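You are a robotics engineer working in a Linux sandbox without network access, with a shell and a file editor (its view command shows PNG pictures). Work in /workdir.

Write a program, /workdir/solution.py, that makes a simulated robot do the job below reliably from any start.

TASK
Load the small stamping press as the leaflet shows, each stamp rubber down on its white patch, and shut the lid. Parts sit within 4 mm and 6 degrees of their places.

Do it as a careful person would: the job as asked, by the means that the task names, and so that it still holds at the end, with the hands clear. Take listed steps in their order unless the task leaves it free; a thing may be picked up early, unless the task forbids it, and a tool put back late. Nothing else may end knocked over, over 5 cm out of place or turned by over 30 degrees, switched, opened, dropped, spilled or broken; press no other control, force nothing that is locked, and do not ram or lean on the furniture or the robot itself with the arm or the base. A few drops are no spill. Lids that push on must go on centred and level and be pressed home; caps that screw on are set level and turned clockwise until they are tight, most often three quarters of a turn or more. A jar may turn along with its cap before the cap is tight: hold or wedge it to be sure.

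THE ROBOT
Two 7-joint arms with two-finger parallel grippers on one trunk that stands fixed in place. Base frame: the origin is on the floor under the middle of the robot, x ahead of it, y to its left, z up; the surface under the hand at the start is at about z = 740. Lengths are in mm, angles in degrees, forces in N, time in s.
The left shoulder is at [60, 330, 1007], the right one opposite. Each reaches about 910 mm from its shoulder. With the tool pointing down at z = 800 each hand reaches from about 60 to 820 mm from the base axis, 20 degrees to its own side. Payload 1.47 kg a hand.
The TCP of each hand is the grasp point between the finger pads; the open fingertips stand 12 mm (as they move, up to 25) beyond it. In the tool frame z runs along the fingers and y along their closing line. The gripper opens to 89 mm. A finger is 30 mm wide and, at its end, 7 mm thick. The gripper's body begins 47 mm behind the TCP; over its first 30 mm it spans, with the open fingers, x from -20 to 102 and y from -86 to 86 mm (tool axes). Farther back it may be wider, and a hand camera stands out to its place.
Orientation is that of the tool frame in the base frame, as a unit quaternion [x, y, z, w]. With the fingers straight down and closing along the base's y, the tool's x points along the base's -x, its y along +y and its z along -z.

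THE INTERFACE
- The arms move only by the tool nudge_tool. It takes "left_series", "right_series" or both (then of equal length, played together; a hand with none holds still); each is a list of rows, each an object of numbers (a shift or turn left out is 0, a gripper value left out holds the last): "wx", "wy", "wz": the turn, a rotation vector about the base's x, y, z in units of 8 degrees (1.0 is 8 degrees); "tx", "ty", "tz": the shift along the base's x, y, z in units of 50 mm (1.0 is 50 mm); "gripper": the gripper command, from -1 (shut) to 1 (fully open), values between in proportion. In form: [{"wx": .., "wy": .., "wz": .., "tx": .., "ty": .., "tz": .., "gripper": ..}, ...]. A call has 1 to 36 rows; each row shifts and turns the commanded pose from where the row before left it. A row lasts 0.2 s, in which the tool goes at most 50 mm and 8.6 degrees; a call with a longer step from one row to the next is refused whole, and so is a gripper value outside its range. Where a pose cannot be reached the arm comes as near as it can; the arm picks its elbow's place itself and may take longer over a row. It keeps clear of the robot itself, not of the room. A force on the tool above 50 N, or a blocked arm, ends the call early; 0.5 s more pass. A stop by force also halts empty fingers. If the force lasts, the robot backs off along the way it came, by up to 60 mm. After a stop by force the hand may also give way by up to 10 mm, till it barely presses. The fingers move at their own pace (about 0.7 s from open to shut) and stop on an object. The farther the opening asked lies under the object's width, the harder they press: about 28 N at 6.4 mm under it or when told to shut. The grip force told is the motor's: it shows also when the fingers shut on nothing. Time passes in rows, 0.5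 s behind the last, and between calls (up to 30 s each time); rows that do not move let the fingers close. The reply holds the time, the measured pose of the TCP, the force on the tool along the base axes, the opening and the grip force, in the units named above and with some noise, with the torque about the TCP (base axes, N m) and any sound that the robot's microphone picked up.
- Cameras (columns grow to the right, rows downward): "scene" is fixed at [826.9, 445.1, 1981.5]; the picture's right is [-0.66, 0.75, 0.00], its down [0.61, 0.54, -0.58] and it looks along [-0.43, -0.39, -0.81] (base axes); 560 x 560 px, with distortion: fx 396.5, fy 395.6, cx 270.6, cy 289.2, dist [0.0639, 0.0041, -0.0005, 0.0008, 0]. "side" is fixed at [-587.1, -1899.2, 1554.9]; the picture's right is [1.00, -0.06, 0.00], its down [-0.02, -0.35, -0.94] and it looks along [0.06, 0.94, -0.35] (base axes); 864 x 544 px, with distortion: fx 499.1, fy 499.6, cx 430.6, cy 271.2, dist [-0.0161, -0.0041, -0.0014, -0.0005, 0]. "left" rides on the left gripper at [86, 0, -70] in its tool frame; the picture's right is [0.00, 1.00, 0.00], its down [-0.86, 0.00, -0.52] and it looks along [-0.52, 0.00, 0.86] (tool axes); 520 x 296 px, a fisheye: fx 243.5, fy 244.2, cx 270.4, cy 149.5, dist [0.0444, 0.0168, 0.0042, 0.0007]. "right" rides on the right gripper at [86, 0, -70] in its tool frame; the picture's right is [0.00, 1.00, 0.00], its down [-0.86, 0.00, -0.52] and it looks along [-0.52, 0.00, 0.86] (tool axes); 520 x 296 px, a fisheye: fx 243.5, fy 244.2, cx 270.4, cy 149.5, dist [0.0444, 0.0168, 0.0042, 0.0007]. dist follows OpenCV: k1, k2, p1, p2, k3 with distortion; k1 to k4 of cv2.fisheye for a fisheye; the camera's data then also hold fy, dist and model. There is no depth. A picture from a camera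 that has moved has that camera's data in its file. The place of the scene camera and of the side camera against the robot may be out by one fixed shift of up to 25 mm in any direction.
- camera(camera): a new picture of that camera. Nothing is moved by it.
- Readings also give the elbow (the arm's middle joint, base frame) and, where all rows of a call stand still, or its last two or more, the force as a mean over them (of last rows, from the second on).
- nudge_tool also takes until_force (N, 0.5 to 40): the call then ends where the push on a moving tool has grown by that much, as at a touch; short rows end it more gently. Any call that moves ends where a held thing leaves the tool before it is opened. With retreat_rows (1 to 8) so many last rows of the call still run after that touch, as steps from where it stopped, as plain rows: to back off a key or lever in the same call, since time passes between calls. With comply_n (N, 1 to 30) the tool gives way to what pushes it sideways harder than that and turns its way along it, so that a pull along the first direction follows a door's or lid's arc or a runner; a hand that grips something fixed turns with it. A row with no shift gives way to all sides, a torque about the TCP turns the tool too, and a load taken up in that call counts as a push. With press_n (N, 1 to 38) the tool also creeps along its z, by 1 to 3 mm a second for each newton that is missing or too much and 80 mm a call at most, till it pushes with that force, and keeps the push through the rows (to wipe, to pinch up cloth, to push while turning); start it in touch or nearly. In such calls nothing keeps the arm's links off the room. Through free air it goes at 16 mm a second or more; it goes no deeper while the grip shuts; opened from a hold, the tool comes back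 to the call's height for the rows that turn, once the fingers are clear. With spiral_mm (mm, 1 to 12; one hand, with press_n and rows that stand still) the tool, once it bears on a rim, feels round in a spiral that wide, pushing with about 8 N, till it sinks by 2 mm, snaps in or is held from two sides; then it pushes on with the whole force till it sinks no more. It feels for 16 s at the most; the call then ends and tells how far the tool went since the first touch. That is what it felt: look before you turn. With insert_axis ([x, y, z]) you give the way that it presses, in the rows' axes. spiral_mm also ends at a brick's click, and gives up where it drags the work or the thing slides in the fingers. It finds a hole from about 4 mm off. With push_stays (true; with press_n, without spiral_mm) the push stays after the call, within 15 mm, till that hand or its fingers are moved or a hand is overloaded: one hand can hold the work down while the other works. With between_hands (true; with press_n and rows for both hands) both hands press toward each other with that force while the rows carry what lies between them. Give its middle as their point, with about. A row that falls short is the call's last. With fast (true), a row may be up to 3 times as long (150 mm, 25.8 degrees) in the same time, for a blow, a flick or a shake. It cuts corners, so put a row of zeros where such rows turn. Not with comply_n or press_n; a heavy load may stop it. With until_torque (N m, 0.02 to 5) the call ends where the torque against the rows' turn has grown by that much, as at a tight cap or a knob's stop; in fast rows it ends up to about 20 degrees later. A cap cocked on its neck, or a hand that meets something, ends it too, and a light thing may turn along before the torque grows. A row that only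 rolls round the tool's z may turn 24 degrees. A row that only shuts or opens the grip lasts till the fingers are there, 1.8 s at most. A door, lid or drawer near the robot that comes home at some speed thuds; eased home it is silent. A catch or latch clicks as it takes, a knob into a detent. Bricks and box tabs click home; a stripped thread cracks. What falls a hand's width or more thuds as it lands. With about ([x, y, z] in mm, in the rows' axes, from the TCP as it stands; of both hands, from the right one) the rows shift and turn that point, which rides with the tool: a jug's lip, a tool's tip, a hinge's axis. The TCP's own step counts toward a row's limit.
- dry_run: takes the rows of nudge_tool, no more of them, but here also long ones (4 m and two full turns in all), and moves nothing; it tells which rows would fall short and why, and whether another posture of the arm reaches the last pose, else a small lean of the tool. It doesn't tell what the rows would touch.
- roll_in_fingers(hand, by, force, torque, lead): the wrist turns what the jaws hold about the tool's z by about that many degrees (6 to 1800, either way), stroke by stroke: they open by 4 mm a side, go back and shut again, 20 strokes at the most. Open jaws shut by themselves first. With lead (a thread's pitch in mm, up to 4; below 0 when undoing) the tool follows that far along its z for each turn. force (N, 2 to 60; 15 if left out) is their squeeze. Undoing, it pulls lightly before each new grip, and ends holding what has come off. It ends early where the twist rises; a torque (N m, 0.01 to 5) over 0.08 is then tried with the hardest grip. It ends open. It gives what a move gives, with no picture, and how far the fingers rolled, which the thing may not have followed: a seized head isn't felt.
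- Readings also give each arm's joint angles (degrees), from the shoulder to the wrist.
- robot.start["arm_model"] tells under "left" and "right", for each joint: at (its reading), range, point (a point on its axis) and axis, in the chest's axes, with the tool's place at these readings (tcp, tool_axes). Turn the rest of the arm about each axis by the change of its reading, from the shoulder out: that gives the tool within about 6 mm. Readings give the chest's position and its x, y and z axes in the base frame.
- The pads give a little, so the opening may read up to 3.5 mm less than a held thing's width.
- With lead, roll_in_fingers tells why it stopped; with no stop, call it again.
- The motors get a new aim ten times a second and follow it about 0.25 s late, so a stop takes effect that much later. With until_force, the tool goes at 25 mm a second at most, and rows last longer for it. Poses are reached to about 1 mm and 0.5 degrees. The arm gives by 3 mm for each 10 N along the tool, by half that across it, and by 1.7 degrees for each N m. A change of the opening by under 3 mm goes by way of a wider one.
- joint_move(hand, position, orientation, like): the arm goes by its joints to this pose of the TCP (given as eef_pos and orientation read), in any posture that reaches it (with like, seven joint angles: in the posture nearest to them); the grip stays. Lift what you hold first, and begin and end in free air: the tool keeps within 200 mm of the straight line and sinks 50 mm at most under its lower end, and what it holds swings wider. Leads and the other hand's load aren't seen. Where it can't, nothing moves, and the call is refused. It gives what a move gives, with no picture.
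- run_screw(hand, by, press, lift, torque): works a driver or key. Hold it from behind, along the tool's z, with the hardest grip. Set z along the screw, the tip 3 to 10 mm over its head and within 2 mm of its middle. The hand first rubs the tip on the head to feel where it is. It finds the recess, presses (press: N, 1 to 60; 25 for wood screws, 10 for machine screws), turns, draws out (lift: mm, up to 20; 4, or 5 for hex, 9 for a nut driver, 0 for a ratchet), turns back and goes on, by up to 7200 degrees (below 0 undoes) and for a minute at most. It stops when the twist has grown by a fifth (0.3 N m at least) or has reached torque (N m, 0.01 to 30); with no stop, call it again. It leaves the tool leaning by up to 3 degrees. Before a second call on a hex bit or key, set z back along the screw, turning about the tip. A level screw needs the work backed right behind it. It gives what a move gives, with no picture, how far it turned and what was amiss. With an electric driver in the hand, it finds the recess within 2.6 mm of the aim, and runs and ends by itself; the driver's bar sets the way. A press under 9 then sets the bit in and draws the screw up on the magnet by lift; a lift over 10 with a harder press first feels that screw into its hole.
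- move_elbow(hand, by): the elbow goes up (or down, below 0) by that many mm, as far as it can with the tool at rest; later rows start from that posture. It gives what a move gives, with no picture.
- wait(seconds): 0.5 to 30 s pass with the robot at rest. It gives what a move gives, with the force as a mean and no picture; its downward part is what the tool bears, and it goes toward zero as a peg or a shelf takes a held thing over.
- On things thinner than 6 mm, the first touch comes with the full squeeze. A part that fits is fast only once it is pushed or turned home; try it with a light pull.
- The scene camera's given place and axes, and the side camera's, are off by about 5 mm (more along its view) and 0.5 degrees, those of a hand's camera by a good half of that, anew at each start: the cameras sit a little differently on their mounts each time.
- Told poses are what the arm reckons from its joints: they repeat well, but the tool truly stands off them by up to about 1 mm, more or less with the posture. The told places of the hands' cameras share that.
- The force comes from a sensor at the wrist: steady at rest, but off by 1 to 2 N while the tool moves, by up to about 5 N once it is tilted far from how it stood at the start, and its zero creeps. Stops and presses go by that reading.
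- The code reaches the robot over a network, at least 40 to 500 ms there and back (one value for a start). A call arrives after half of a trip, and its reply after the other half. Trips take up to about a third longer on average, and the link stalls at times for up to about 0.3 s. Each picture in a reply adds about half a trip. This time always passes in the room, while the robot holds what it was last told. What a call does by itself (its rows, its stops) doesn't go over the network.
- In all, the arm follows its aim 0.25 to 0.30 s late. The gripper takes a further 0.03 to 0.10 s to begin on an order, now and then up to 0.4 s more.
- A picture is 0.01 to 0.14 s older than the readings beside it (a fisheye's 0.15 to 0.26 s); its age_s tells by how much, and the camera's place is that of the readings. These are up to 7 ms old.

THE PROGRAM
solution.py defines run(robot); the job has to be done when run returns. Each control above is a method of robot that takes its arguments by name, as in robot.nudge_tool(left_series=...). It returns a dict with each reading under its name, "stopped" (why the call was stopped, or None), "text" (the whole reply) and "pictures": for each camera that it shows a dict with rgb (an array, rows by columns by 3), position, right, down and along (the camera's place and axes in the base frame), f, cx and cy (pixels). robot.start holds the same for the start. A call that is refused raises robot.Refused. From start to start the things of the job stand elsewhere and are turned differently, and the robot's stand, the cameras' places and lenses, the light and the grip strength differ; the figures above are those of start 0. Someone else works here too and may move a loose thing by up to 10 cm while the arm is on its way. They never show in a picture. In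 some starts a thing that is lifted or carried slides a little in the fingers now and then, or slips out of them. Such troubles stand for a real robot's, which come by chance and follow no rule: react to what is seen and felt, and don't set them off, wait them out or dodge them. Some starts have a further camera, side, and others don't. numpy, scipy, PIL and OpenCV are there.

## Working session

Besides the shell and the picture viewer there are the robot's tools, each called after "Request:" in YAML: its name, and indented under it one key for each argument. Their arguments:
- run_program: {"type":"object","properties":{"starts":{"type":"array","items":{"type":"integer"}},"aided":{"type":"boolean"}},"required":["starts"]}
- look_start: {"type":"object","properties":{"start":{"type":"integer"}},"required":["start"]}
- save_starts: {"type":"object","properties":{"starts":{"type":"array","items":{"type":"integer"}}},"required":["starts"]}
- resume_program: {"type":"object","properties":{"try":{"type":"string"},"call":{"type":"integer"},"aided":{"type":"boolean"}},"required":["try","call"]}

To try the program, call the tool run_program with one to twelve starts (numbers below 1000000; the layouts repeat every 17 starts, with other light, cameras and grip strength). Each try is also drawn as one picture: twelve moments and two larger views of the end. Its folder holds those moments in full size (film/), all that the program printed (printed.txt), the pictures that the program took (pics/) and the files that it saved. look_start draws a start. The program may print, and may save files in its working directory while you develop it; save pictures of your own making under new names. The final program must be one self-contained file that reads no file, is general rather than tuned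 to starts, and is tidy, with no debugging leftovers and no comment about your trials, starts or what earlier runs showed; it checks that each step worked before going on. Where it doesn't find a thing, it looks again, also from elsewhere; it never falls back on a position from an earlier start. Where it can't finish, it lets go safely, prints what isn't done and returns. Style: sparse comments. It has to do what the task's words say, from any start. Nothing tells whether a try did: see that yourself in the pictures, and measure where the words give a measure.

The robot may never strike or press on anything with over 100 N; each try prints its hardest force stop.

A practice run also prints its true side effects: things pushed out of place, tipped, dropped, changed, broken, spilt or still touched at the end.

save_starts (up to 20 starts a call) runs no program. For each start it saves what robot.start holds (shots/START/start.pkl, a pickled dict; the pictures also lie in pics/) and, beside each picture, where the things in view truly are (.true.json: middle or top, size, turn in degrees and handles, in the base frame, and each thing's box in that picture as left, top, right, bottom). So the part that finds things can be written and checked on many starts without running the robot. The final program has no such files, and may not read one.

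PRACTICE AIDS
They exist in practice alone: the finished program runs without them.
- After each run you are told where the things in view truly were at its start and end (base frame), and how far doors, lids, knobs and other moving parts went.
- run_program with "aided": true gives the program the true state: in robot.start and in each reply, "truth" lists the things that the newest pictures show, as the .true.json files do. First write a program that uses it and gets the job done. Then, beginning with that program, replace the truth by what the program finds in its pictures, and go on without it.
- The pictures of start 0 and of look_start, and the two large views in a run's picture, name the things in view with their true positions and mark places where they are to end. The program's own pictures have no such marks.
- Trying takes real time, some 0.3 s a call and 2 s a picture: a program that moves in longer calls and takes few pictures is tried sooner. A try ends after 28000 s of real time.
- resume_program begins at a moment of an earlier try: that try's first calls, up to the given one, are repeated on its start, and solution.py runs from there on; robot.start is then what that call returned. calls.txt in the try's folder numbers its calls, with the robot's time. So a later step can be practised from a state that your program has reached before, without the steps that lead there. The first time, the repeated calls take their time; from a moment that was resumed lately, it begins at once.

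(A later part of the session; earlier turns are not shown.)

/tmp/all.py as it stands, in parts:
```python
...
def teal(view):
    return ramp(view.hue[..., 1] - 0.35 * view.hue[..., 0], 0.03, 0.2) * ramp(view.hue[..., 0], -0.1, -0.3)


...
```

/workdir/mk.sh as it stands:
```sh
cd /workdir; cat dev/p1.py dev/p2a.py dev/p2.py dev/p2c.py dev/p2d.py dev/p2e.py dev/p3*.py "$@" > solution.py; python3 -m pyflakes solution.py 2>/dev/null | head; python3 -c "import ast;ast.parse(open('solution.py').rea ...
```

```bash
cd /workdir && cat dev/p3.py
```

```text
# ---------------------------------------------------------------- the bench and the press

def camera_pose(eye, yaw, pitch):
    """The tool pose whose camera stands at the eye and looks down, toward yaw; pitch turns it further down."""
    R = rot(Z, yaw) @ rot(Y, pitch) @ DOWN
    return Pose(np.asarray(eye, float) - R @ CAMERA_AT, R)


def outward(arm, point, lean):
    """A turn that leans a hand over the point back toward its shoulder."""
    return rot(rot(Z, heading(point - arm.chain.shoulder)) @ Y, -lean)


def overlooks(arm, point, turn, height):
    away = heading(point - arm.chain.shoulder)
    eye = np.r_[point[:2], RIM + height] - rot(Z, away + turn) @ X * 0.3 * height
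    return [camera_pose(eye + Z * rise - rot(Z, away) @ X * back, away + turn, 10)
            for rise in (0, 55) for back in (0, 40, 80, 120, 160)]


class Bench:
    """The two arms and what is known of the things around them."""

    def __init__(self, robot):
        state, self.room = dict(robot.start), {}
        self.left, self.right = (Arm(robot, side, state, self.room) for side in ("left", "right"))
        self.left.other, self.right.other = self.right, self.left
        self.press, self.card, self.lid_angle = None, None, OPEN
        self.overview, self.placed = [], {}

    def arms_for(self, point):
        """The free arms, the handier one first."""
        return sorted((arm for arm in (self.left, self.right) if not arm.busy),
                      key=lambda arm: np.linalg.norm(point - arm.chain.shoulder) + 150 * arm.parked)

    def survey(self):
        views = [self.left.look(), self.right.look()]
        for view in views:
            view.arm.gain = measure_cast(view)
        self.room.update(wall=find_wall(views), leaflet=find_leaflet(views))
        self.room["holder"] = Box(Pose.flat(500, -400, 820), (400, 300, 80))
        try:
            self.left.park()
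        except Trouble:
            self.right.park()
        for x, y, yaw in ((600, -170, -90), (600, -370, -90), (600, -600, 90), (580, 150, 90), (560, 400, -90)):
            arm = self.left if y > 0 else self.right
            if arm.reach(*(camera_pose((x - back, y, 1110 - y / 20), yaw, 12) for back in (0, 40, 80))):
                self.overview.append(arm.look())
        views += self.overview
        self.room["leaflet"] = find_leaflet(views)
        if self.room["leaflet"] is None:
            raise Trouble("the leaflet is not to be seen")
        self.set_press(find_press(views))
        self.calibrate(self.left)
        self.calibrate(self.right)
        self.room["tray"] = find_tray([view for view in views if view.arm is self.left])

    def set_press(self, pose):
        if pose is None:
            raise Trouble("the press is not to be seen")
        before, self.press = self.press, Pose.flat(*pose.p[:2], 0, pose.yaw)
        for part in self.placed.values():
            part.pose = self.press @ before.inv @ part.pose
        self.room["press"] = Box(self.press @ Pose.flat(5, 0, 745), (97, 116, 20))
        self.room["lid"] = self.lid_boxes(self.lid_angle)[0]

    def lid_frame(self, angle):
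        return self.press @ Pose(HINGE, rot(Y, angle))

    def lid_boxes(self, angle):
        """The lid's plate and its tab."""
        frame = self.lid_frame(angle)
        return Box(frame @ Pose.flat(-93, 0, 2), (94, 115, 2.5)), Box(frame @ Pose.flat(*TAB), TAB_HALF)

    def calibrate(self, arm):
        """Finds how the hand's camera sits from pictures of the press taken all round."""
        for _ in range(3):
            views = [arm.look() for turn, height in ((55, 200), (140, 270), (220, 200), (305, 270))
                     if arm.reach(*overlooks(arm, self.press.p, turn, height))]
            pose, arm.mount = find_press(views), np.zeros(6)
            if pose is not None and len(views) > 2:
                pose, share = fit_marks(views, Pose.flat(*pose.p[:2], 0, pose.yaw), press_marks,
                                        (20, 20, 0, 0, 0, 5), (12, 8, 4, 2, 2), calibrate=True)
                self.set_press(pose)
                if share > 0.8:
                    return
        raise Trouble(f"the {arm.side} camera gets no steady view of the press")

    def print_marks(self, view, card, reach):
        """The stamps that are in their places and the white patches that are still free."""
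        found = []
        for place in PLACES:
            part = self.placed.get(place)
            if place.kind is not MAGNET:
                where = (self.press @ self.card).inv @ part.pose if part else place.pose
                marks = place.kind.marks if part else place.kind.patch_marks
                found += [(where @ points, *rest) for points, *rest in marks(view, card @ where, reach)]
        return found

    def all_marks(self, view, press, reach):
        inside = self.print_marks(view, press @ self.card, reach) if self.card else []
        return press_marks(view, press, reach) + [(self.card @ points, *rest) for points, *rest in inside]

    def track_press(self, view):
        """Updates the press's pose and the camera's height from one picture; tells whether it could."""
        for fresh, marks in itertools.product((False, True), (self.all_marks, press_marks)):
            pose = find_press([view]) if fresh else self.press
            if pose is not None:
                pose, share = fit_marks([view], Pose.flat(*pose.p[:2], 0, pose.yaw), marks,
                                        (10, 10, 1.5, 0, 0, 4), (10, 6, 3, 2) if fresh else (6, 3, 2))
                TRACE("track", view.arm, fresh, share, *self.press.gap(pose))
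                if share > (0.7 if fresh else 0.45 + 0.05 * self.press.gap(pose)[0]):
                    view.told += -Z * pose.p[2]
                    self.set_press(pose)
                    return True
        return False

    def look_over(self, point, turn, height):
        for arm in self.arms_for(point):
            if arm.reach(*overlooks(arm, point, turn, height)):
                return arm.look()
        return None

    def press_views(self):
        for turn, height in ((180, 220), (100, 200), (260, 240), (140, 340), (20, 300)):
            view = self.look_over(self.press.p, turn, height)
            if view is not None and self.track_press(view):
                yield view

    def see_press(self):
        for view in self.press_views():
            return view
        raise Trouble("the press is not to be seen")

    def see_card(self):
        """Measures the card in the press by its white patches."""
        self.card = None
        for view in self.press_views():
            for shift in sorted(itertools.product(range(-20, 61, 10), repeat=2), key=np.linalg.norm):
                pose, share = fit_marks([view], self.press @ (CORNERED + vec(*shift, 0)), self.print_marks,
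                                        (10, 10, 0, 0, 0, 6), (10, 6, 3, 2))
                if share > 0.7:
                    self.card = self.press.inv @ pose
                    return self.card
        raise Trouble("the card's print is not to be seen in the press")

    def rest_finger(self, point, height, opening=0):
        """Sets the fingertips down on a point in the press frame. Returns the arm and the height that it felt."""
        point = self.press @ vec(*point[:2], height)
        for sideways, lean, arm, turn in itertools.product((0, 90), (0, 20, 35, 50), self.arms_for(point), (180, 0)):
            R = outward(arm, point, lean) @ rot(Z, heading(point - arm.chain.shoulder) + turn + sideways) @ DOWN
            tool = Pose(point - R @ lowest_corner(R, opening), R)
            plan = arm.plan([tool + Z * 40, tool], opening)
            if plan and plan[0] < 3:
                arm.grip(opening)
                arm.travel(tool + Z * 40, plan[1])
                if not arm.follow(tool + Z * 12, speed=20, guard=2):
                    arm.touch(-Z * 18, speed=5)
                return arm, height + arm.pose.p[2] - tool.p[2]
        raise Trouble("the fingertips find no way there")

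    def feel(self, point, height):
        arm, felt = self.rest_finger(point, height)
        arm.follow(arm.aim + Z * 40)
        TRACE("feel", arm, point, felt - height)
        return felt - height

    def slide(self, point, height, shift, turn=0.0, opening=0):
        """Draws what lies there along under the fingertips."""
        arm, _ = self.rest_finger(point, height, opening)
        tip, R = lowest_corner(arm.aim.R, opening), rot(Z, turn) @ arm.aim.R
        arm.wipe(Pose(arm.aim @ tip + self.press.R @ shift - R @ tip, R), 4.5)
        TRACE("slide", arm, shift, arm.force)
        arm.follow(arm.aim + Z * 40)


# ---------------------------------------------------------------- the sheets

ENTRY, ROLL = vec(20, 14, 0), 6.0


class Sheets:
    def __init__(self, bench):
        self.bench, self.arm, self.room = bench, bench.right, bench.room
        self.standing, self.holder = [PAD, GRID, CARD], Pose.flat(600, -320, SLOT, 90)
        for sheet in self.standing:
            if self.spot([view for view in bench.overview if view.arm is self.arm], sheet):
                break

    def load(self, sheet):
        """A sheet that slips and is not back in its holder is looked for on the press."""
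        pose = self.see(sheet)
        if pose is None:
            raise Trouble(f"{sheet.name} is not to be seen in its holder")
        for attempt in range(4):
            box = self.room.pop(sheet)
            try:
                self.lay(sheet, *self.take(sheet, pose))
                break
            except Miss:
                TRACE("miss", self.arm, str(sys.exc_info()[1]))
                if attempt == 3:
                    raise
            self.room[sheet] = box
            pose = self.see(sheet)
            if pose is None:
                del self.room[sheet]
                break
        self.standing.remove(sheet)
        if sheet is CARD:
            self.corner_card()
        else:
            self.seat(sheet)

    def spot(self, views, sheet):
        """One sheet tells where the holder and the other sheets stand."""
        pose = find_sheet(views, sheet, views[1].camera().p) if len(views) > 2 else None
        if pose is not None:
            front = pose.R[:, 2] * np.sign(pose.R[1, 2])
            self.holder = Pose.flat(*(pose.p - front * sheet.slot)[:2], SLOT, heading(front))
            self.room["holder"] = Box(self.holder + Z * 10, (58, 108, 17))
            for other in self.standing:
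                middle = self.holder @ Pose.flat(other.slot, 0, other.half[0])
                self.room[other] = Box(middle, np.add(other.half[::-1], 2))
        return pose

    def see(self, sheet):
        """Looks at the sheet's upper edge from the front, from above and from behind."""
        asides = [(0, 250), (80, 230), (-80, 230), (160, 250), (-160, 250), (0, 210)]
        aside, height = 0, 190
        for _ in range(10):
            top, front = self.holder @ vec(sheet.slot + aside, 0, 2 * sheet.half[0]), self.holder.R[:, 0]
            views = [self.arm.look() for ahead in (0.55, 0.0, -0.45)
                     if self.arm.reach(*(camera_pose(top + (front * ahead + Z) * (height - back / 4) - X * back,
                                                     heading(-front * sense), 20 - 36 * ahead * sense)
                                         for sense in (1, -1) for back in (0, 40, 80, 120)))]
            pose = self.spot(views, sheet)
            if pose is not None and np.linalg.norm((pose.p - top)[:2]) < 25:
                return pose
            if pose is None and not asides:
                break
            aside, height = asides.pop(0) if pose is None else (0, 190)
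        return None

    def leaning(self, sheet, turn, angle, offset, roll=0.0):
        """The sheet with its lowest corner that far from a corner of the well, raised by the angle about its foot."""
        corner = Pose(np.r_[-WELL, sheet.rest] + offset, rot(X, roll) @ rot(Y, -angle))
        return self.bench.press @ Pose.flat(0, 0, 0, turn) @ corner @ Pose.flat(*sheet.half)

    def ladder(self, sheet, turn, lean, grip, offset):
        """Tool poses that let the sheet's upper edge down on the lower one of the opened fingers."""
        first = self.leaning(sheet, turn, lean, offset)
        up, across = first.R[:, 0], first.R[:, 2]
        above = (sheet.rest + 2 if sheet is CARD else RIM + 2 if turn else LID_TOP + 1) + 7 * cos(lean) + 8 * sin(lean)
        last = np.degrees(np.arcsin((above - sheet.rest) / (2 * sheet.half[0])))
        poses = []
        for share in np.linspace(0, 1, 6):
            angle = lean - 10 + share * (last - lean + 10)
            edge = self.leaning(sheet, turn, angle, offset) @ (sheet.half[0], grip.p[1], -sheet.half[2])
            poses.append(Pose(edge + up * (tip_reach(50) - 24 + 16 * share) + across * 25, (first @ grip).R))
        away = poses[-1] + unit(up * (1, 1, 0)) * 16
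        return poses + [away, away + Z * 40]

    def plan(self, sheet, pose):
        """Where the reach is short, the sheet is held off its middle or drawn nearer along its slot as it rises."""
        options, nearer = [], pose.R[:, 1] * -np.sign(pose.R[0, 1])
        rise = max([2 * other.half[0] for other in self.standing if other is not sheet] + [45]) + 20
        for aside, back in itertools.product((0, 25, -25, 50, -50), (0, 90)):
            for sense in (1, -1):
                grip = Pose(vec(sheet.half[0] + tip_reach(0) - 26, aside, 0), np.c_[sense * Y, -sense * Z, -X])
                take = [pose @ grip + shift for shift in (Z * 45, 0, Z * 45, Z * rise + nearer * back)]
                taking = self.arm.plan(take, 24)
                for turn, lean in itertools.product((0,) if sheet is CARD else (0, 180), (50, 60, 70, 78, 86)):
                    lay = [self.leaning(sheet, turn, lean, ENTRY + Z * 60, ROLL) @ grip,
                           self.leaning(sheet, turn, lean, 0) @ grip]
                    laying = taking and self.arm.plan(lay + self.ladder(sheet, turn, lean, grip, 0), 50)
                    if laying:
                        cost = taking[0] + laying[0] + turn / 60 + (lean - 50) / 10 + 2 * (lean > 80)
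                        options.append((cost, grip, take, taking[1], turn, lean, laying[1]))
            if options:
                return min(options, key=lambda option: option[0])[1:]
        raise Trouble(f"{sheet.name} cannot be brought to the press")

    def take(self, sheet, pose):
        """Draws the sheet out of its holder and brings it over the press."""
        arm = self.arm
        grip, (above, on, *out), take_q, turn, lean, lay_q = self.plan(sheet, pose)
        arm.grip(24)
        arm.travel(above, take_q)
        arm.trim(above)
        stop = arm.follow(on, speed=25, guard=3)
        if not stop:
            arm.trim(on)
            arm.grip(0)
        TRACE("pinch", arm, stop)
        if stop or arm.opening < sheet.half[2] or arm.follow(on + Z * 30, speed=25, guard=10):
            arm.grip(24)
            arm.follow(above + Z * 20, speed=25)
            raise Miss(f"the fingers got no hold of {sheet.name}")
        arm.follow(*out, speed=100)
        arm.loaded = arm.opening > sheet.half[2]
        TRACE("out", arm)
        if arm.loaded:
            load = [np.r_[grip.inv @ (vec(x, y, 0) * sheet.half), 10]
                    for x in np.linspace(-1, 1, 5) for y in np.linspace(-1, 1, 7)]
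            arm.travel(self.leaning(sheet, turn, lean, ENTRY + Z * 60, ROLL) @ grip, lay_q, load)
            self.bench.track_press(arm.look())
            TRACE("hover", arm)
        self.hold_check(sheet)
        return grip, turn, lean

    def hold_check(self, sheet):
        if self.arm.opening <= sheet.half[2]:
            self.arm.loaded = False
            self.arm.let_go()
            raise Miss(f"{sheet.name} slipped from the fingers")

    def lay(self, sheet, grip, turn, lean):
        """Feels for the well's side, floor and end with the sheet's foot, then lets it down.
        A thin sheet may give way in the fingers unfelt; the picture's measures hold then."""
        def tool(shift=0.0, roll=0.0):
            return self.leaning(sheet, turn, lean, offset + Z * shift, roll) @ grip

        arm, well = self.arm, self.bench.press.R @ rot(Z, turn)
        offset = ENTRY + Z * (RIM - 7 - sheet.rest)
        arm.follow(tool(28, ROLL), speed=60)
        arm.trim(tool(28, ROLL))
        self.hold_check(sheet)
        calm = arm.force
        if arm.follow(tool(0, ROLL), speed=8, guard=2):
            grip += X * (arm.pose.p[2] - tool(-offset[2], ROLL).p[2]) / sin(lean)
            TRACE("slid", arm, grip.p)
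            arm.follow(tool(0, ROLL), speed=10)
        self.hold_check(sheet)
        side = arm.touch(well @ -Y * 2 * ENTRY[1], speed=3, force=1.5)
        TRACE("side", arm, side)
        offset[1] -= 0 if side is None else side - 1.2
        arm.follow(tool(), speed=8, guard=4)
        for _ in range(3):
            pushed = (arm.force - calm) @ well[:, 1]
            TRACE("pushed", arm, pushed)
            if abs(pushed) > 1:
                offset[1] += 0.7 * np.sign(pushed)
                arm.follow(tool(), speed=10)
        depth = arm.touch(-Z * (offset[2] + 10), speed=4, force=3)
        self.hold_check(sheet)
        TRACE("floor", arm, depth and depth - offset[2])
        offset[2] -= (offset[2] if depth is None else depth) - 1.5
        arm.follow(tool(), speed=10)
        run = arm.touch(well @ -X * 23, speed=3, force=1.5)
        offset -= (23 if run is None else run - 0.5, 0, 1)
        arm.follow(tool(), speed=10)
        arm.grip(50)
        arm.loaded = False
        *rungs, away, up = self.ladder(sheet, turn, lean, grip, offset * (0, 1, 0))
        if not arm.follow(*rungs, speed=25, guard=4):
            arm.touch(well @ -X * (2 + 2 * sheet.half[2]), speed=3, force=1.5)
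            TRACE("ladder", arm, run)
            arm.follow(away, up, speed=25, guard=4)
        TRACE("ladder", arm)
        arm.let_go()

    def square_up(self, sheet):
        """Draws a sheet that lies on the rim over the well. Tells whether it saw one."""
        views = [self.bench.look_over(self.bench.press.p, turn, 250) for turn in (180, 100, 260)]
        pose = find_fallen([view for view in views if view], sheet, self.bench.press)
        TRACE("fallen", self.arm, pose and (pose.p, pose.yaw, pose.R[2]))
        if pose is not None:
            point = pose.p * (0.5, 0.5, 1)
            self.bench.slide(point, point[2] + sheet.half[2], (pose.inv @ point - point) * (1, 1, 0), -pose.yaw, 50)
        return pose is not None

    def seat(self, sheet):
        top = sheet.rest + 2 * sheet.half[2]
        for _ in range(8):
            view = self.bench.see_press()
            dark, seen = view.sample(self.bench.press @ plane((0, 0), WELL - 15, 4, top), 1 - lit_grey(view))
            proud = self.bench.feel(vec(0, 0), top)
            if proud < -2.5 or (sheet is GRID and dark[seen].mean() > 0.5):
                raise Trouble(f"{sheet.name} is not in the well")
            if proud < 2.5:
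                return
            if proud < 0.7 * (RIM - sheet.rest) or not self.square_up(sheet):
                high = max((X, -X, Y, -Y), key=lambda side: self.bench.feel(side[:2] * (WELL - 25), top))
                self.bench.slide(high[:2] * (WELL - 25), top, -20 * high)
        raise Trouble(f"{sheet.name} does not lie flat in the well")

    def corner_card(self, within=1.2):
        """A card on the rim is first drawn to the middle, and one that lies askew is straightened on one wall."""
        for attempt in range(8):
            card = self.bench.see_card()
            distance, turn = card.gap(CORNERED)
            TRACE("card", self.arm, card.p, card.yaw)
            if distance < within + 0.2 * attempt and abs(turn) < 1 + 0.1 * attempt:
                return
            on_rim = not self.bench.placed and (np.abs(Box(card, CARD.half).corners()[:, :2]) > WELL + 2.5).any()
            shift = -card.p if on_rim else np.minimum(CORNERED.p - card.p, -0.3) * (1, abs(turn) < 2.5, 0)
            beyond = 4 if on_rim else 6 + min(abs(turn), 8)
            self.bench.slide(card.p, CARD_TOP, shift + unit(shift) * beyond, turn, 50)
        raise Trouble("the card does not stay in the corner")
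```

```bash
cd /workdir && grep -n -i "magnet\|teal" runs/069_start240/trace.txt | cut -c1-220 | head -40; echo; awk 'NR>=60 && NR<=130' runs/069_start240/trace.txt | cut -c1-200
```

```text
20:209 pinch None  r o1.6 |magnet hand[-0.4 -0.  72.4] y-83 t90 |sheet  hand[ -0.5   0.3 136.4] y90 t0
21:214 out  r o1.6 |magnet hand[-0.2 -0.3 72.1] y-87 t90
23:221 hover  r o1.6 |magnet hand[ 0.1  0.1 72.6] y35 t86
24:236 side 12.6  r o1.6 |magnet [-50.4  -7.9 835. ] y-56 t86
28:242 floor 0.90  r o1.6 |magnet [-50.5  -1.9 824. ] y-16 t86
29:263 ladder 20.0  r o50.4 |small  [  3.5   0.  749. ] y0 t0 |magnet [ -1.5   0.9 763. ] y0 t11
30:266 ladder  r o50.4 |magnet [ -0.5   0.9 749. ] y0 t0
51:426 inspect a magnet [711.7 426.3 743.6] -147 [0. 0. 1.] 0.96  l o88.8
52:432 refit a magnet 0.91 0.18 0.51  l o20.8
54:443 miss the fingers got no hold of a magnet 
55:450 inspect a magnet [711.8 426.5 743.2] -147 [0. 0. 1.] 0.95  l o20.8
56:457 refit a magnet 1.0 1.00 0.31  l o16.8
58:469 held  l o12.0 |teal m hand[-13.4  -0.8  25.4] y-0 t1
60:487 put [ 0.1 -0.4  0.2] [ 0.2  0.  -0.1]  l o12.0 |teal m hand[-13.2   0.3  25.5] y0 t1
61:487 release a magnet 0  l o12.0
62:497 inspect a magnet [439.7 169.5 744.6] -146 [ 0. -0.  1.] 0.77  l o16.8
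63:502 refit a magnet 0.89 1.0 -0.37  l o20.8
65:514 held  l o12.0 |teal m hand[-0.7 -0.6 24. ] y0 t0
67:521 hover True  l o12.0 |teal m hand[-0.2 -0.1 24. ] y0 t0
69:533 put [-0.3 -0.2 -0.4] [-1.3 -0.6  0. ]  l o12.0 |teal m hand[-0.3 -0.3 24.3] y0 t0 |magnet hand[44.  69.6 27.7] y-1 t0
70:533 release a magnet 0  l o12.0
72:538 refit a magnet 0.91 0.72 0.60  l o17.2
73:538 sits a magnet 1.1 0.64 0.00 -0.75 
74:546 inspect a magnet [763.8 393.9 743.6] -84 [-0. -0.  1.] 0.96  l o17.2
75:552 refit a magnet 0.98 0.92 -0.66  l o21.2
77:562 held  l o12.0 |teal m hand[ 0.2  0.1 23.3] y-0 t0
79:570 hover True  l o12.0 |teal m hand[ 0.5  0.3 24.4] y0 t0
81:581 put [-0.2  0.3  0.9] [-0.1 -0.1 -0.2]  l o12.0 |small  [  3.5   0.  749. ] y0 t0 |teal m hand[-56.1  -2.5  25.6] y0 t0 |teal m hand[ 0.9  0.4 23.6] y0 t0 |magnet hand[-12.   67.4  29.4] y-1 t0 |thick  hand[-12.   
82:581 release a magnet 0  l o12.0
84:586 refit a magnet 0.92 2.3 0.84  l o17.2
85:586 sits a magnet 3.1 1.1 0.00 3.1  |teal m [ 13.4  65.2 755. ] y1 t6 |lilac  [-16.2 -18.3 750. ] y0 t0
87:592 inspect a magnet [548.1 -31.3 754.1] -89 [0. 0. 1.] 0.96  l o17.2
88:592 sits a magnet 3.6 1.2 0.82 3.7 
90:599 inspect a magnet [548.4 -31.3 753.8] -89 [-0.  0.  1.] 0.97  l o17.2
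92:604 refit a magnet 0.95 0.71 -0.26  l o21.2
94:617 held  l o12.4 |teal m hand[-0.5  1.1 24.2] y-0 t6
96:622 put [-0.2  0.5 -0.9] [-0.2  0.2  0.2]  l o12.4 |teal m hand[-1.2  0.8 23.6] y0 t6
97:622 release a magnet 0  l o12.4
99:627 refit a magnet 1.0 1.4 0.12  l o17.2
100:627 sits a magnet 1.2 0.20 0.00 -0.22  |magnet [  0.5   0.9 749. ] y0 t0

487 put [ 0.1 -0.4  0.2] [ 0.2  0.  -0.1]  l o12.0 |teal m hand[-13.2   0.3  25.5] y0 t1
487 release a magnet 0  l o12.0
497 inspect a magnet [439.7 169.5 744.6] -146 [ 0. -0.  1.] 0.77  l o16.8
502 refit a magnet 0.89 1.0 -0.37  l o20.8
512 down -0.71 12 21 0.00  l o20.8
514 held  l o12.0 |teal m hand[-0.7 -0.6 24. ] y0 t0
521 track False 0.96 0.57 0.32  l o12.0
521 hover True  l o12.0 |teal m hand[-0.2 -0.1 24. ] y0 t0
531 landed [-0.2 -0.1  0.6]  l o12.0
533 put [-0.3 -0.2 -0.4] [-1.3 -0.6  0. ]  l o12.0 |teal m hand[-0.3 -0.3 24.3] y0 t0 |magnet hand[44.  69.6 27.7] y-1 t0
533 release a magnet 0  l o12.0
538 track False 0.97 0.34 0.02  l o17.2
538 refit a magnet 0.91 0.72 0.60  l o17.2
538 sits a magnet 1.1 0.64 0.00 -0.75 
546 inspect a magnet [763.8 393.9 743.6] -84 [-0. -0.  1.] 0.96  l o17.2
552 refit a magnet 0.98 0.92 -0.66  l o21.2
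560 down 0.32 12 21 0.00  l o21.2
562 held  l o12.0 |teal m hand[ 0.2  0.1 23.3] y-0 t0
570 track False 0.95 0.97 -0.05  l o12.0
570 hover True  l o12.0 |teal m hand[ 0.5  0.3 24.4] y0 t0
579 landed [-0.3  0.  -0.5]  l o12.0
581 put [-0.2  0.3  0.9] [-0.1 -0.1 -0.2]  l o12.0 |small  [  3.5   0.  749. ] y0 t0 |teal m hand[-56.1  -2.5  25.6] y0 t0 |teal m hand[ 0.9  0.4 23.6] y0 t0 |magnet hand[-12.   67.4  29.4] y-1 t0 |th
581 release a magnet 0  l o12.0
586 track False 0.96 1.4 -0.23  l o17.2
586 refit a magnet 0.92 2.3 0.84  l o17.2
586 sits a magnet 3.1 1.1 0.00 3.1  |teal m [ 13.4  65.2 755. ] y1 t6 |lilac  [-16.2 -18.3 750. ] y0 t0
592 track False 0.99 0.87 0.06  l o17.2
592 inspect a magnet [548.1 -31.3 754.1] -89 [0. 0. 1.] 0.96  l o17.2
592 sits a magnet 3.6 1.2 0.82 3.7 
599 track False 0.99 0.47 -0.03  l o17.2
599 inspect a magnet [548.4 -31.3 753.8] -89 [-0.  0.  1.] 0.97  l o17.2
604 track False 0.98 0.56 -0.01  l o21.2
604 refit a magnet 0.95 0.71 -0.26  l o21.2
614 down 0.28 12 21 0.00  l o21.2
617 held  l o12.4 |teal m hand[-0.5  1.1 24.2] y-0 t6
620 landed [-0.3 -0.1  0.4]  l o12.4
622 put [-0.2  0.5 -0.9] [-0.2  0.2  0.2]  l o12.4 |teal m hand[-1.2  0.8 23.6] y0 t6
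622 release a magnet 0  l o12.4
627 track False 0.97 0.24 -0.03  l o17.2
627 refit a magnet 1.0 1.4 0.12  l o17.2
627 sits a magnet 1.2 0.20 0.00 -0.22  |magnet [  0.5   0.9 749. ] y0 t0
635 inspect a magnet [779.4 451.1 741.9] -35 [-0.  0.  1.] 0.93  l o17.2
644 refit a magnet 1.0 1.5 0.05  l o21.2
651 down 1.9 12 21 1.2  l o21.2
653 held  l o12.0 |teal m hand[-7.8 -0.5 25.6] y0 t0
661 track False 0.99 0.54 0.14  l o12.0
661 hover True  l o12.0 |teal m hand[-6.6 -0.5 26. ] y-0 t0
671 landed [-0.1  0.3 -0.2]  l o12.0
673 put [ 0.  -0.1 -0.7] [ 0.   1.2 -0.2]  l o12.0 |teal m hand[-6.4 -0.2 26.4] y0 t0 |thick  hand[16.3 45.6 39.7] y89 t0
673 release a magnet 0  l o12.0
678 track False 1.0 0.94 0.16  l o16.8
678 refit a magnet 1.0 0.04 0.46  l o16.8
678 sits a magnet 1.3 0.36 0.00 -0.79  |teal m [ 46.   27.7 753. ] y-89 t0
685 inspect a magnet [459.1  56.1 744.2] -126 [ 0. -0.  1.] 0.83  l o16.8
693 refit a magnet 0.91 1.3 0.09  l o20.8
701 down -0.27 12 21 0.00  l o20.8
703 held  l o12.0
709 track False 0.99 1.1 0.04  l o12.0
709 hover True  l o12.0 |teal m hand[ 0.8  0.2 24.4] y0 t0
719 landed [-0.1  0.1  0.6]  l o12.0
721 put [-0.9  0.8 -0.1] [-0.2  0.  -0.3]  l o12.0 |teal m hand[ 0.8  0.6 24.6] y-1 t0
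721 release a magnet 0  l o12.0
726 track False 1.00 0.36 -0.06  l o17.2
726 refit a magnet 1.0 1.6 0.21  l o17.2
726 sits a magnet 2.8 0.32 0.00 -0.67 
736 track False 0.94 1.2 -0.11  l o17.2
736 inspect a magnet [676.1  -0.2 752.5] -180 [0. 0. 1.] 0.95  l o17.2
736 sits a magnet 1.3 0.75 -0.80 -0.16 
741 track False 0.98 0.47 0.01  l o88.8
741 refit a magnet 1.0 1.3 0.01  l o88.8
741 sits a magnet 1.0 0.65 0.00 0.46 
```

```bash
cd /workdir && for f in runs/05*/trace.txt runs/04*/trace.txt; do tail -1 $f | grep -H --label=$f "te[0-9.]*\(/y[-0-9]*\)\?/t" | cut -c1-200; done; grep -c . /dev/null; ls runs | wc -l
```

```text
runs/054_start214/trace.txt:END fo0.7 gr0.6 li0.3 te2.5 te1.5 te1.2/t5 te1.2 st0.7 bu1.1 da0.5 gr0.5 le1.2 he1.0 lid[-0.2]
runs/059_start246/trace.txt:END fo1.4 gr1.4 li4.0 te2.4/t5 te4.0 te6.2 te5.3 st1.9 bu1.4 da7.5/y-6 gr1.9/y-3 le7.9/y-3 he3.4 lid[178.0]
runs/042_start124/trace.txt:END fo1.1 gr0.5 li26.5/y-5 te202.6/y-6/t90 te256.0/y-6/t90 te255.4/y-85/t19 te214.2/y-85/t19 st231.4 bu280.4/y15 da294.8 gr215.8 le288.4/y-20 he274.7 lid[178.0]
runs/043_start124/trace.txt:END fo1.1 gr1.5 li25.1/y7 te202.4/y-6/t90 te255.7/y-6/t90 te255.4/y-85/t19 te214.4/y-85/t19 st231.4 bu280.3/y15 da294.7 gr216.1 le288.6/y-20 he274.9 lid[178.0]
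runs/044_start124/trace.txt:END fo1.1 gr1.5 li27.0/y6 te202.3/y-6/t90 te255.7/y-6/t90 te255.4/y-85/t19 te214.5/y-85/t19 st231.4 bu280.2/y15 da294.7 gr216.2 le288.6/y-20 he274.9 lid[178.0]
runs/045_start124/trace.txt:END fo? gr1.5 li1.3 te226.1/y5/t19 te258.8/y5/t19 te255.4/y-85/t19 te214.5/y-85/t19 st231.4 bu? da? gr216.2 le295.0/y160/t0 he? lid[178.0]
runs/046_start124/trace.txt:END fo1.1 gr1.8 li9.0/y-6 te202.7/y-6/t90 te256.1/y-6/t90 te255.4/y-85/t19 te214.0/y-85/t19 st231.4 bu280.5/y15 da294.8 gr215.7 le288.3/y-20 he274.6 lid[178.0]
0
230
```

```bash
cd /workdir && grep -n "teal.*t[3-9]\b" runs/054_start214/trace.txt | cut -c1-260 | head; echo; n=$(grep -n "teal.*t[3-9]\b" runs/054_start214/trace.txt | head -1 | cut -d: -f1); sed -n "$((n-12)),$((n+16))p" runs/054_start214/trace.txt | cut -c1-220; echo ------; grep -c "teal[^|]*t[3-9]\b" runs/0[3-6]*/trace.txt | grep -v ":0"
```

```text
135:883 sits a magnet 2.5 0.52 0.00 -1.9  |teal m [ 45.7  25.7 754. ] y-90 t5 |lilac  [-18.7 -18.1 750. ] y0 t0
143:925 put [-0.2  0.5  0.2] [ 0.   0.5 -0.5]  l o12.0 |teal m hand[-0.6  1.1 24.9] y-0 t0 |teal m hand[-89.2  -1.1  24.1] y-0 t5 |lilac  hand[-45.7  63.6  28. ] y90 t0
255:1320 swing 0.00 None [-0.3  0.5 -1.5]  l o48.0 |daisy  [-40.3  23.8 754. ] y-179 t180 |butter [ 10.2  36.7 754. ] y165 t180 |teal m [ 45.5  26.7 754. ] y-89 t5

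832 refit a magnet 1.0 0.38 -0.15  l o17.2
832 sits a magnet 0.95 0.15 0.00 -0.21 
840 inspect a magnet [520.8 344.6 751. ] -84 [-0.  0.  1.] 1.0  l o16.8
848 refit a magnet 0.91 0.27 0.19  l o20.9
859 down 0.82 12 21 0.00  l o21.1
861 held  l o12.0 |teal m hand[ 1.9  0.6 24.8] y-0 t2
867 track False 0.91 0.59 0.01  l o12.0
867 hover True  l o12.0 |teal m hand[-0.2  1.2 24.3] y-0 t2
876 landed [-0.1  0.5 -0.7]  l o12.0
878 put [-0.2  0.2  1.9] [ 0.2  0.  -0.8]  l o12.0 |teal m hand[ 0.3  0.8 24.6] y-0 t2 |teal m hand[-42.6  34.5  26.8] y90 t0 |lilac  hand[44.5 63.1 30.2] y90 t0 |magnet hand[25.5 47.1 31. ] y90 t0
883 track False 1.00 2.4 0.02  l o17.2
883 refit a magnet 1.0 1.0 0.40  l o17.2
883 sits a magnet 2.5 0.52 0.00 -1.9  |teal m [ 45.7  25.7 754. ] y-90 t5 |lilac  [-18.7 -18.1 750. ] y0 t0
890 inspect a magnet [444.6 355.5 743.3] -29 [-0.  0.  1.] 1.0  l o17.2
895 refit a magnet 1.0 0.24 -0.07  l o21.1
905 down 0.63 12 21 0.00  l o21.1
907 held  l o12.0 |teal m hand[ 0.6  0.6 24.3] y-0 t0
914 track False 0.97 0.23 -0.05  l o12.0
914 hover True  l o12.0 |teal m hand[-0.3  1.3 24.4] y0 t0
923 landed [-0.2  0.4 -0.3]  l o12.0
925 put [-0.2  0.5  0.2] [ 0.   0.5 -0.5]  l o12.0 |teal m hand[-0.6  1.1 24.9] y-0 t0 |teal m hand[-89.2  -1.1  24.1] y-0 t5 |lilac  hand[-45.7  63.6  28. ] y90 t0
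930 track False 1.0 0.22 -0.01  l o17.2
930 refit a magnet 1.0 1.3 0.09  l o17.2
930 sits a magnet 1.4 0.23 0.00 -0.68  |teal m [ 45.2 -63.7 753. ] y-90 t0
935 track False 0.96 0.53 0.03  l o88.8
935 refit a magnet 1.0 0.90 0.50  l o88.8
935 sits a magnet 2.3 0.59 0.00 0.44 
935 refit a magnet 1.0 1.1 0.21  l o88.8
935 sits a magnet 1.6 0.20 0.00 0.23 
------
runs/032_start55/trace.txt:4
runs/032_start62/trace.txt:1
runs/034_start70/trace.txt:3
runs/034_start73/trace.txt:1
runs/035_start80/trace.txt:1
runs/035_start83/trace.txt:2
runs/035_start85/trace.txt:1
runs/035_start90/trace.txt:1
runs/036_start89/trace.txt:1
runs/036_start97/trace.txt:1
runs/037_start100/trace.txt:1
runs/037_start102/trace.txt:1
runs/037_start107/trace.txt:1
runs/049_start1008/trace.txt:1
runs/049_start204/trace.txt:1
runs/049_start209/trace.txt:1
runs/054_start214/trace.txt:3
runs/054_start311/trace.txt:1
runs/057_start219/trace.txt:1
runs/057_start311/trace.txt:1
runs/058_start233/trace.txt:1
runs/058_start236/trace.txt:1
runs/059_start236/trace.txt:1
runs/059_start238/trace.txt:1
runs/059_start243/trace.txt:1
runs/059_start246/trace.txt:8
runs/069_start240/trace.txt:6
```

```bash
cd /workdir && sh mk.sh dev/x3.py && tail -5 solution.py
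```

```text
    try: _run(robot)
    finally:
        pickle.dump(dict(log=LOG,truth=robot.start.get('truth') or []),open('log.pkl','wb'))
        b=B[0]; r=judge(robot) if robot.start.get('truth') and b.press else ''
        print(r,' '.join(EV[:12])); say('END',r)
```

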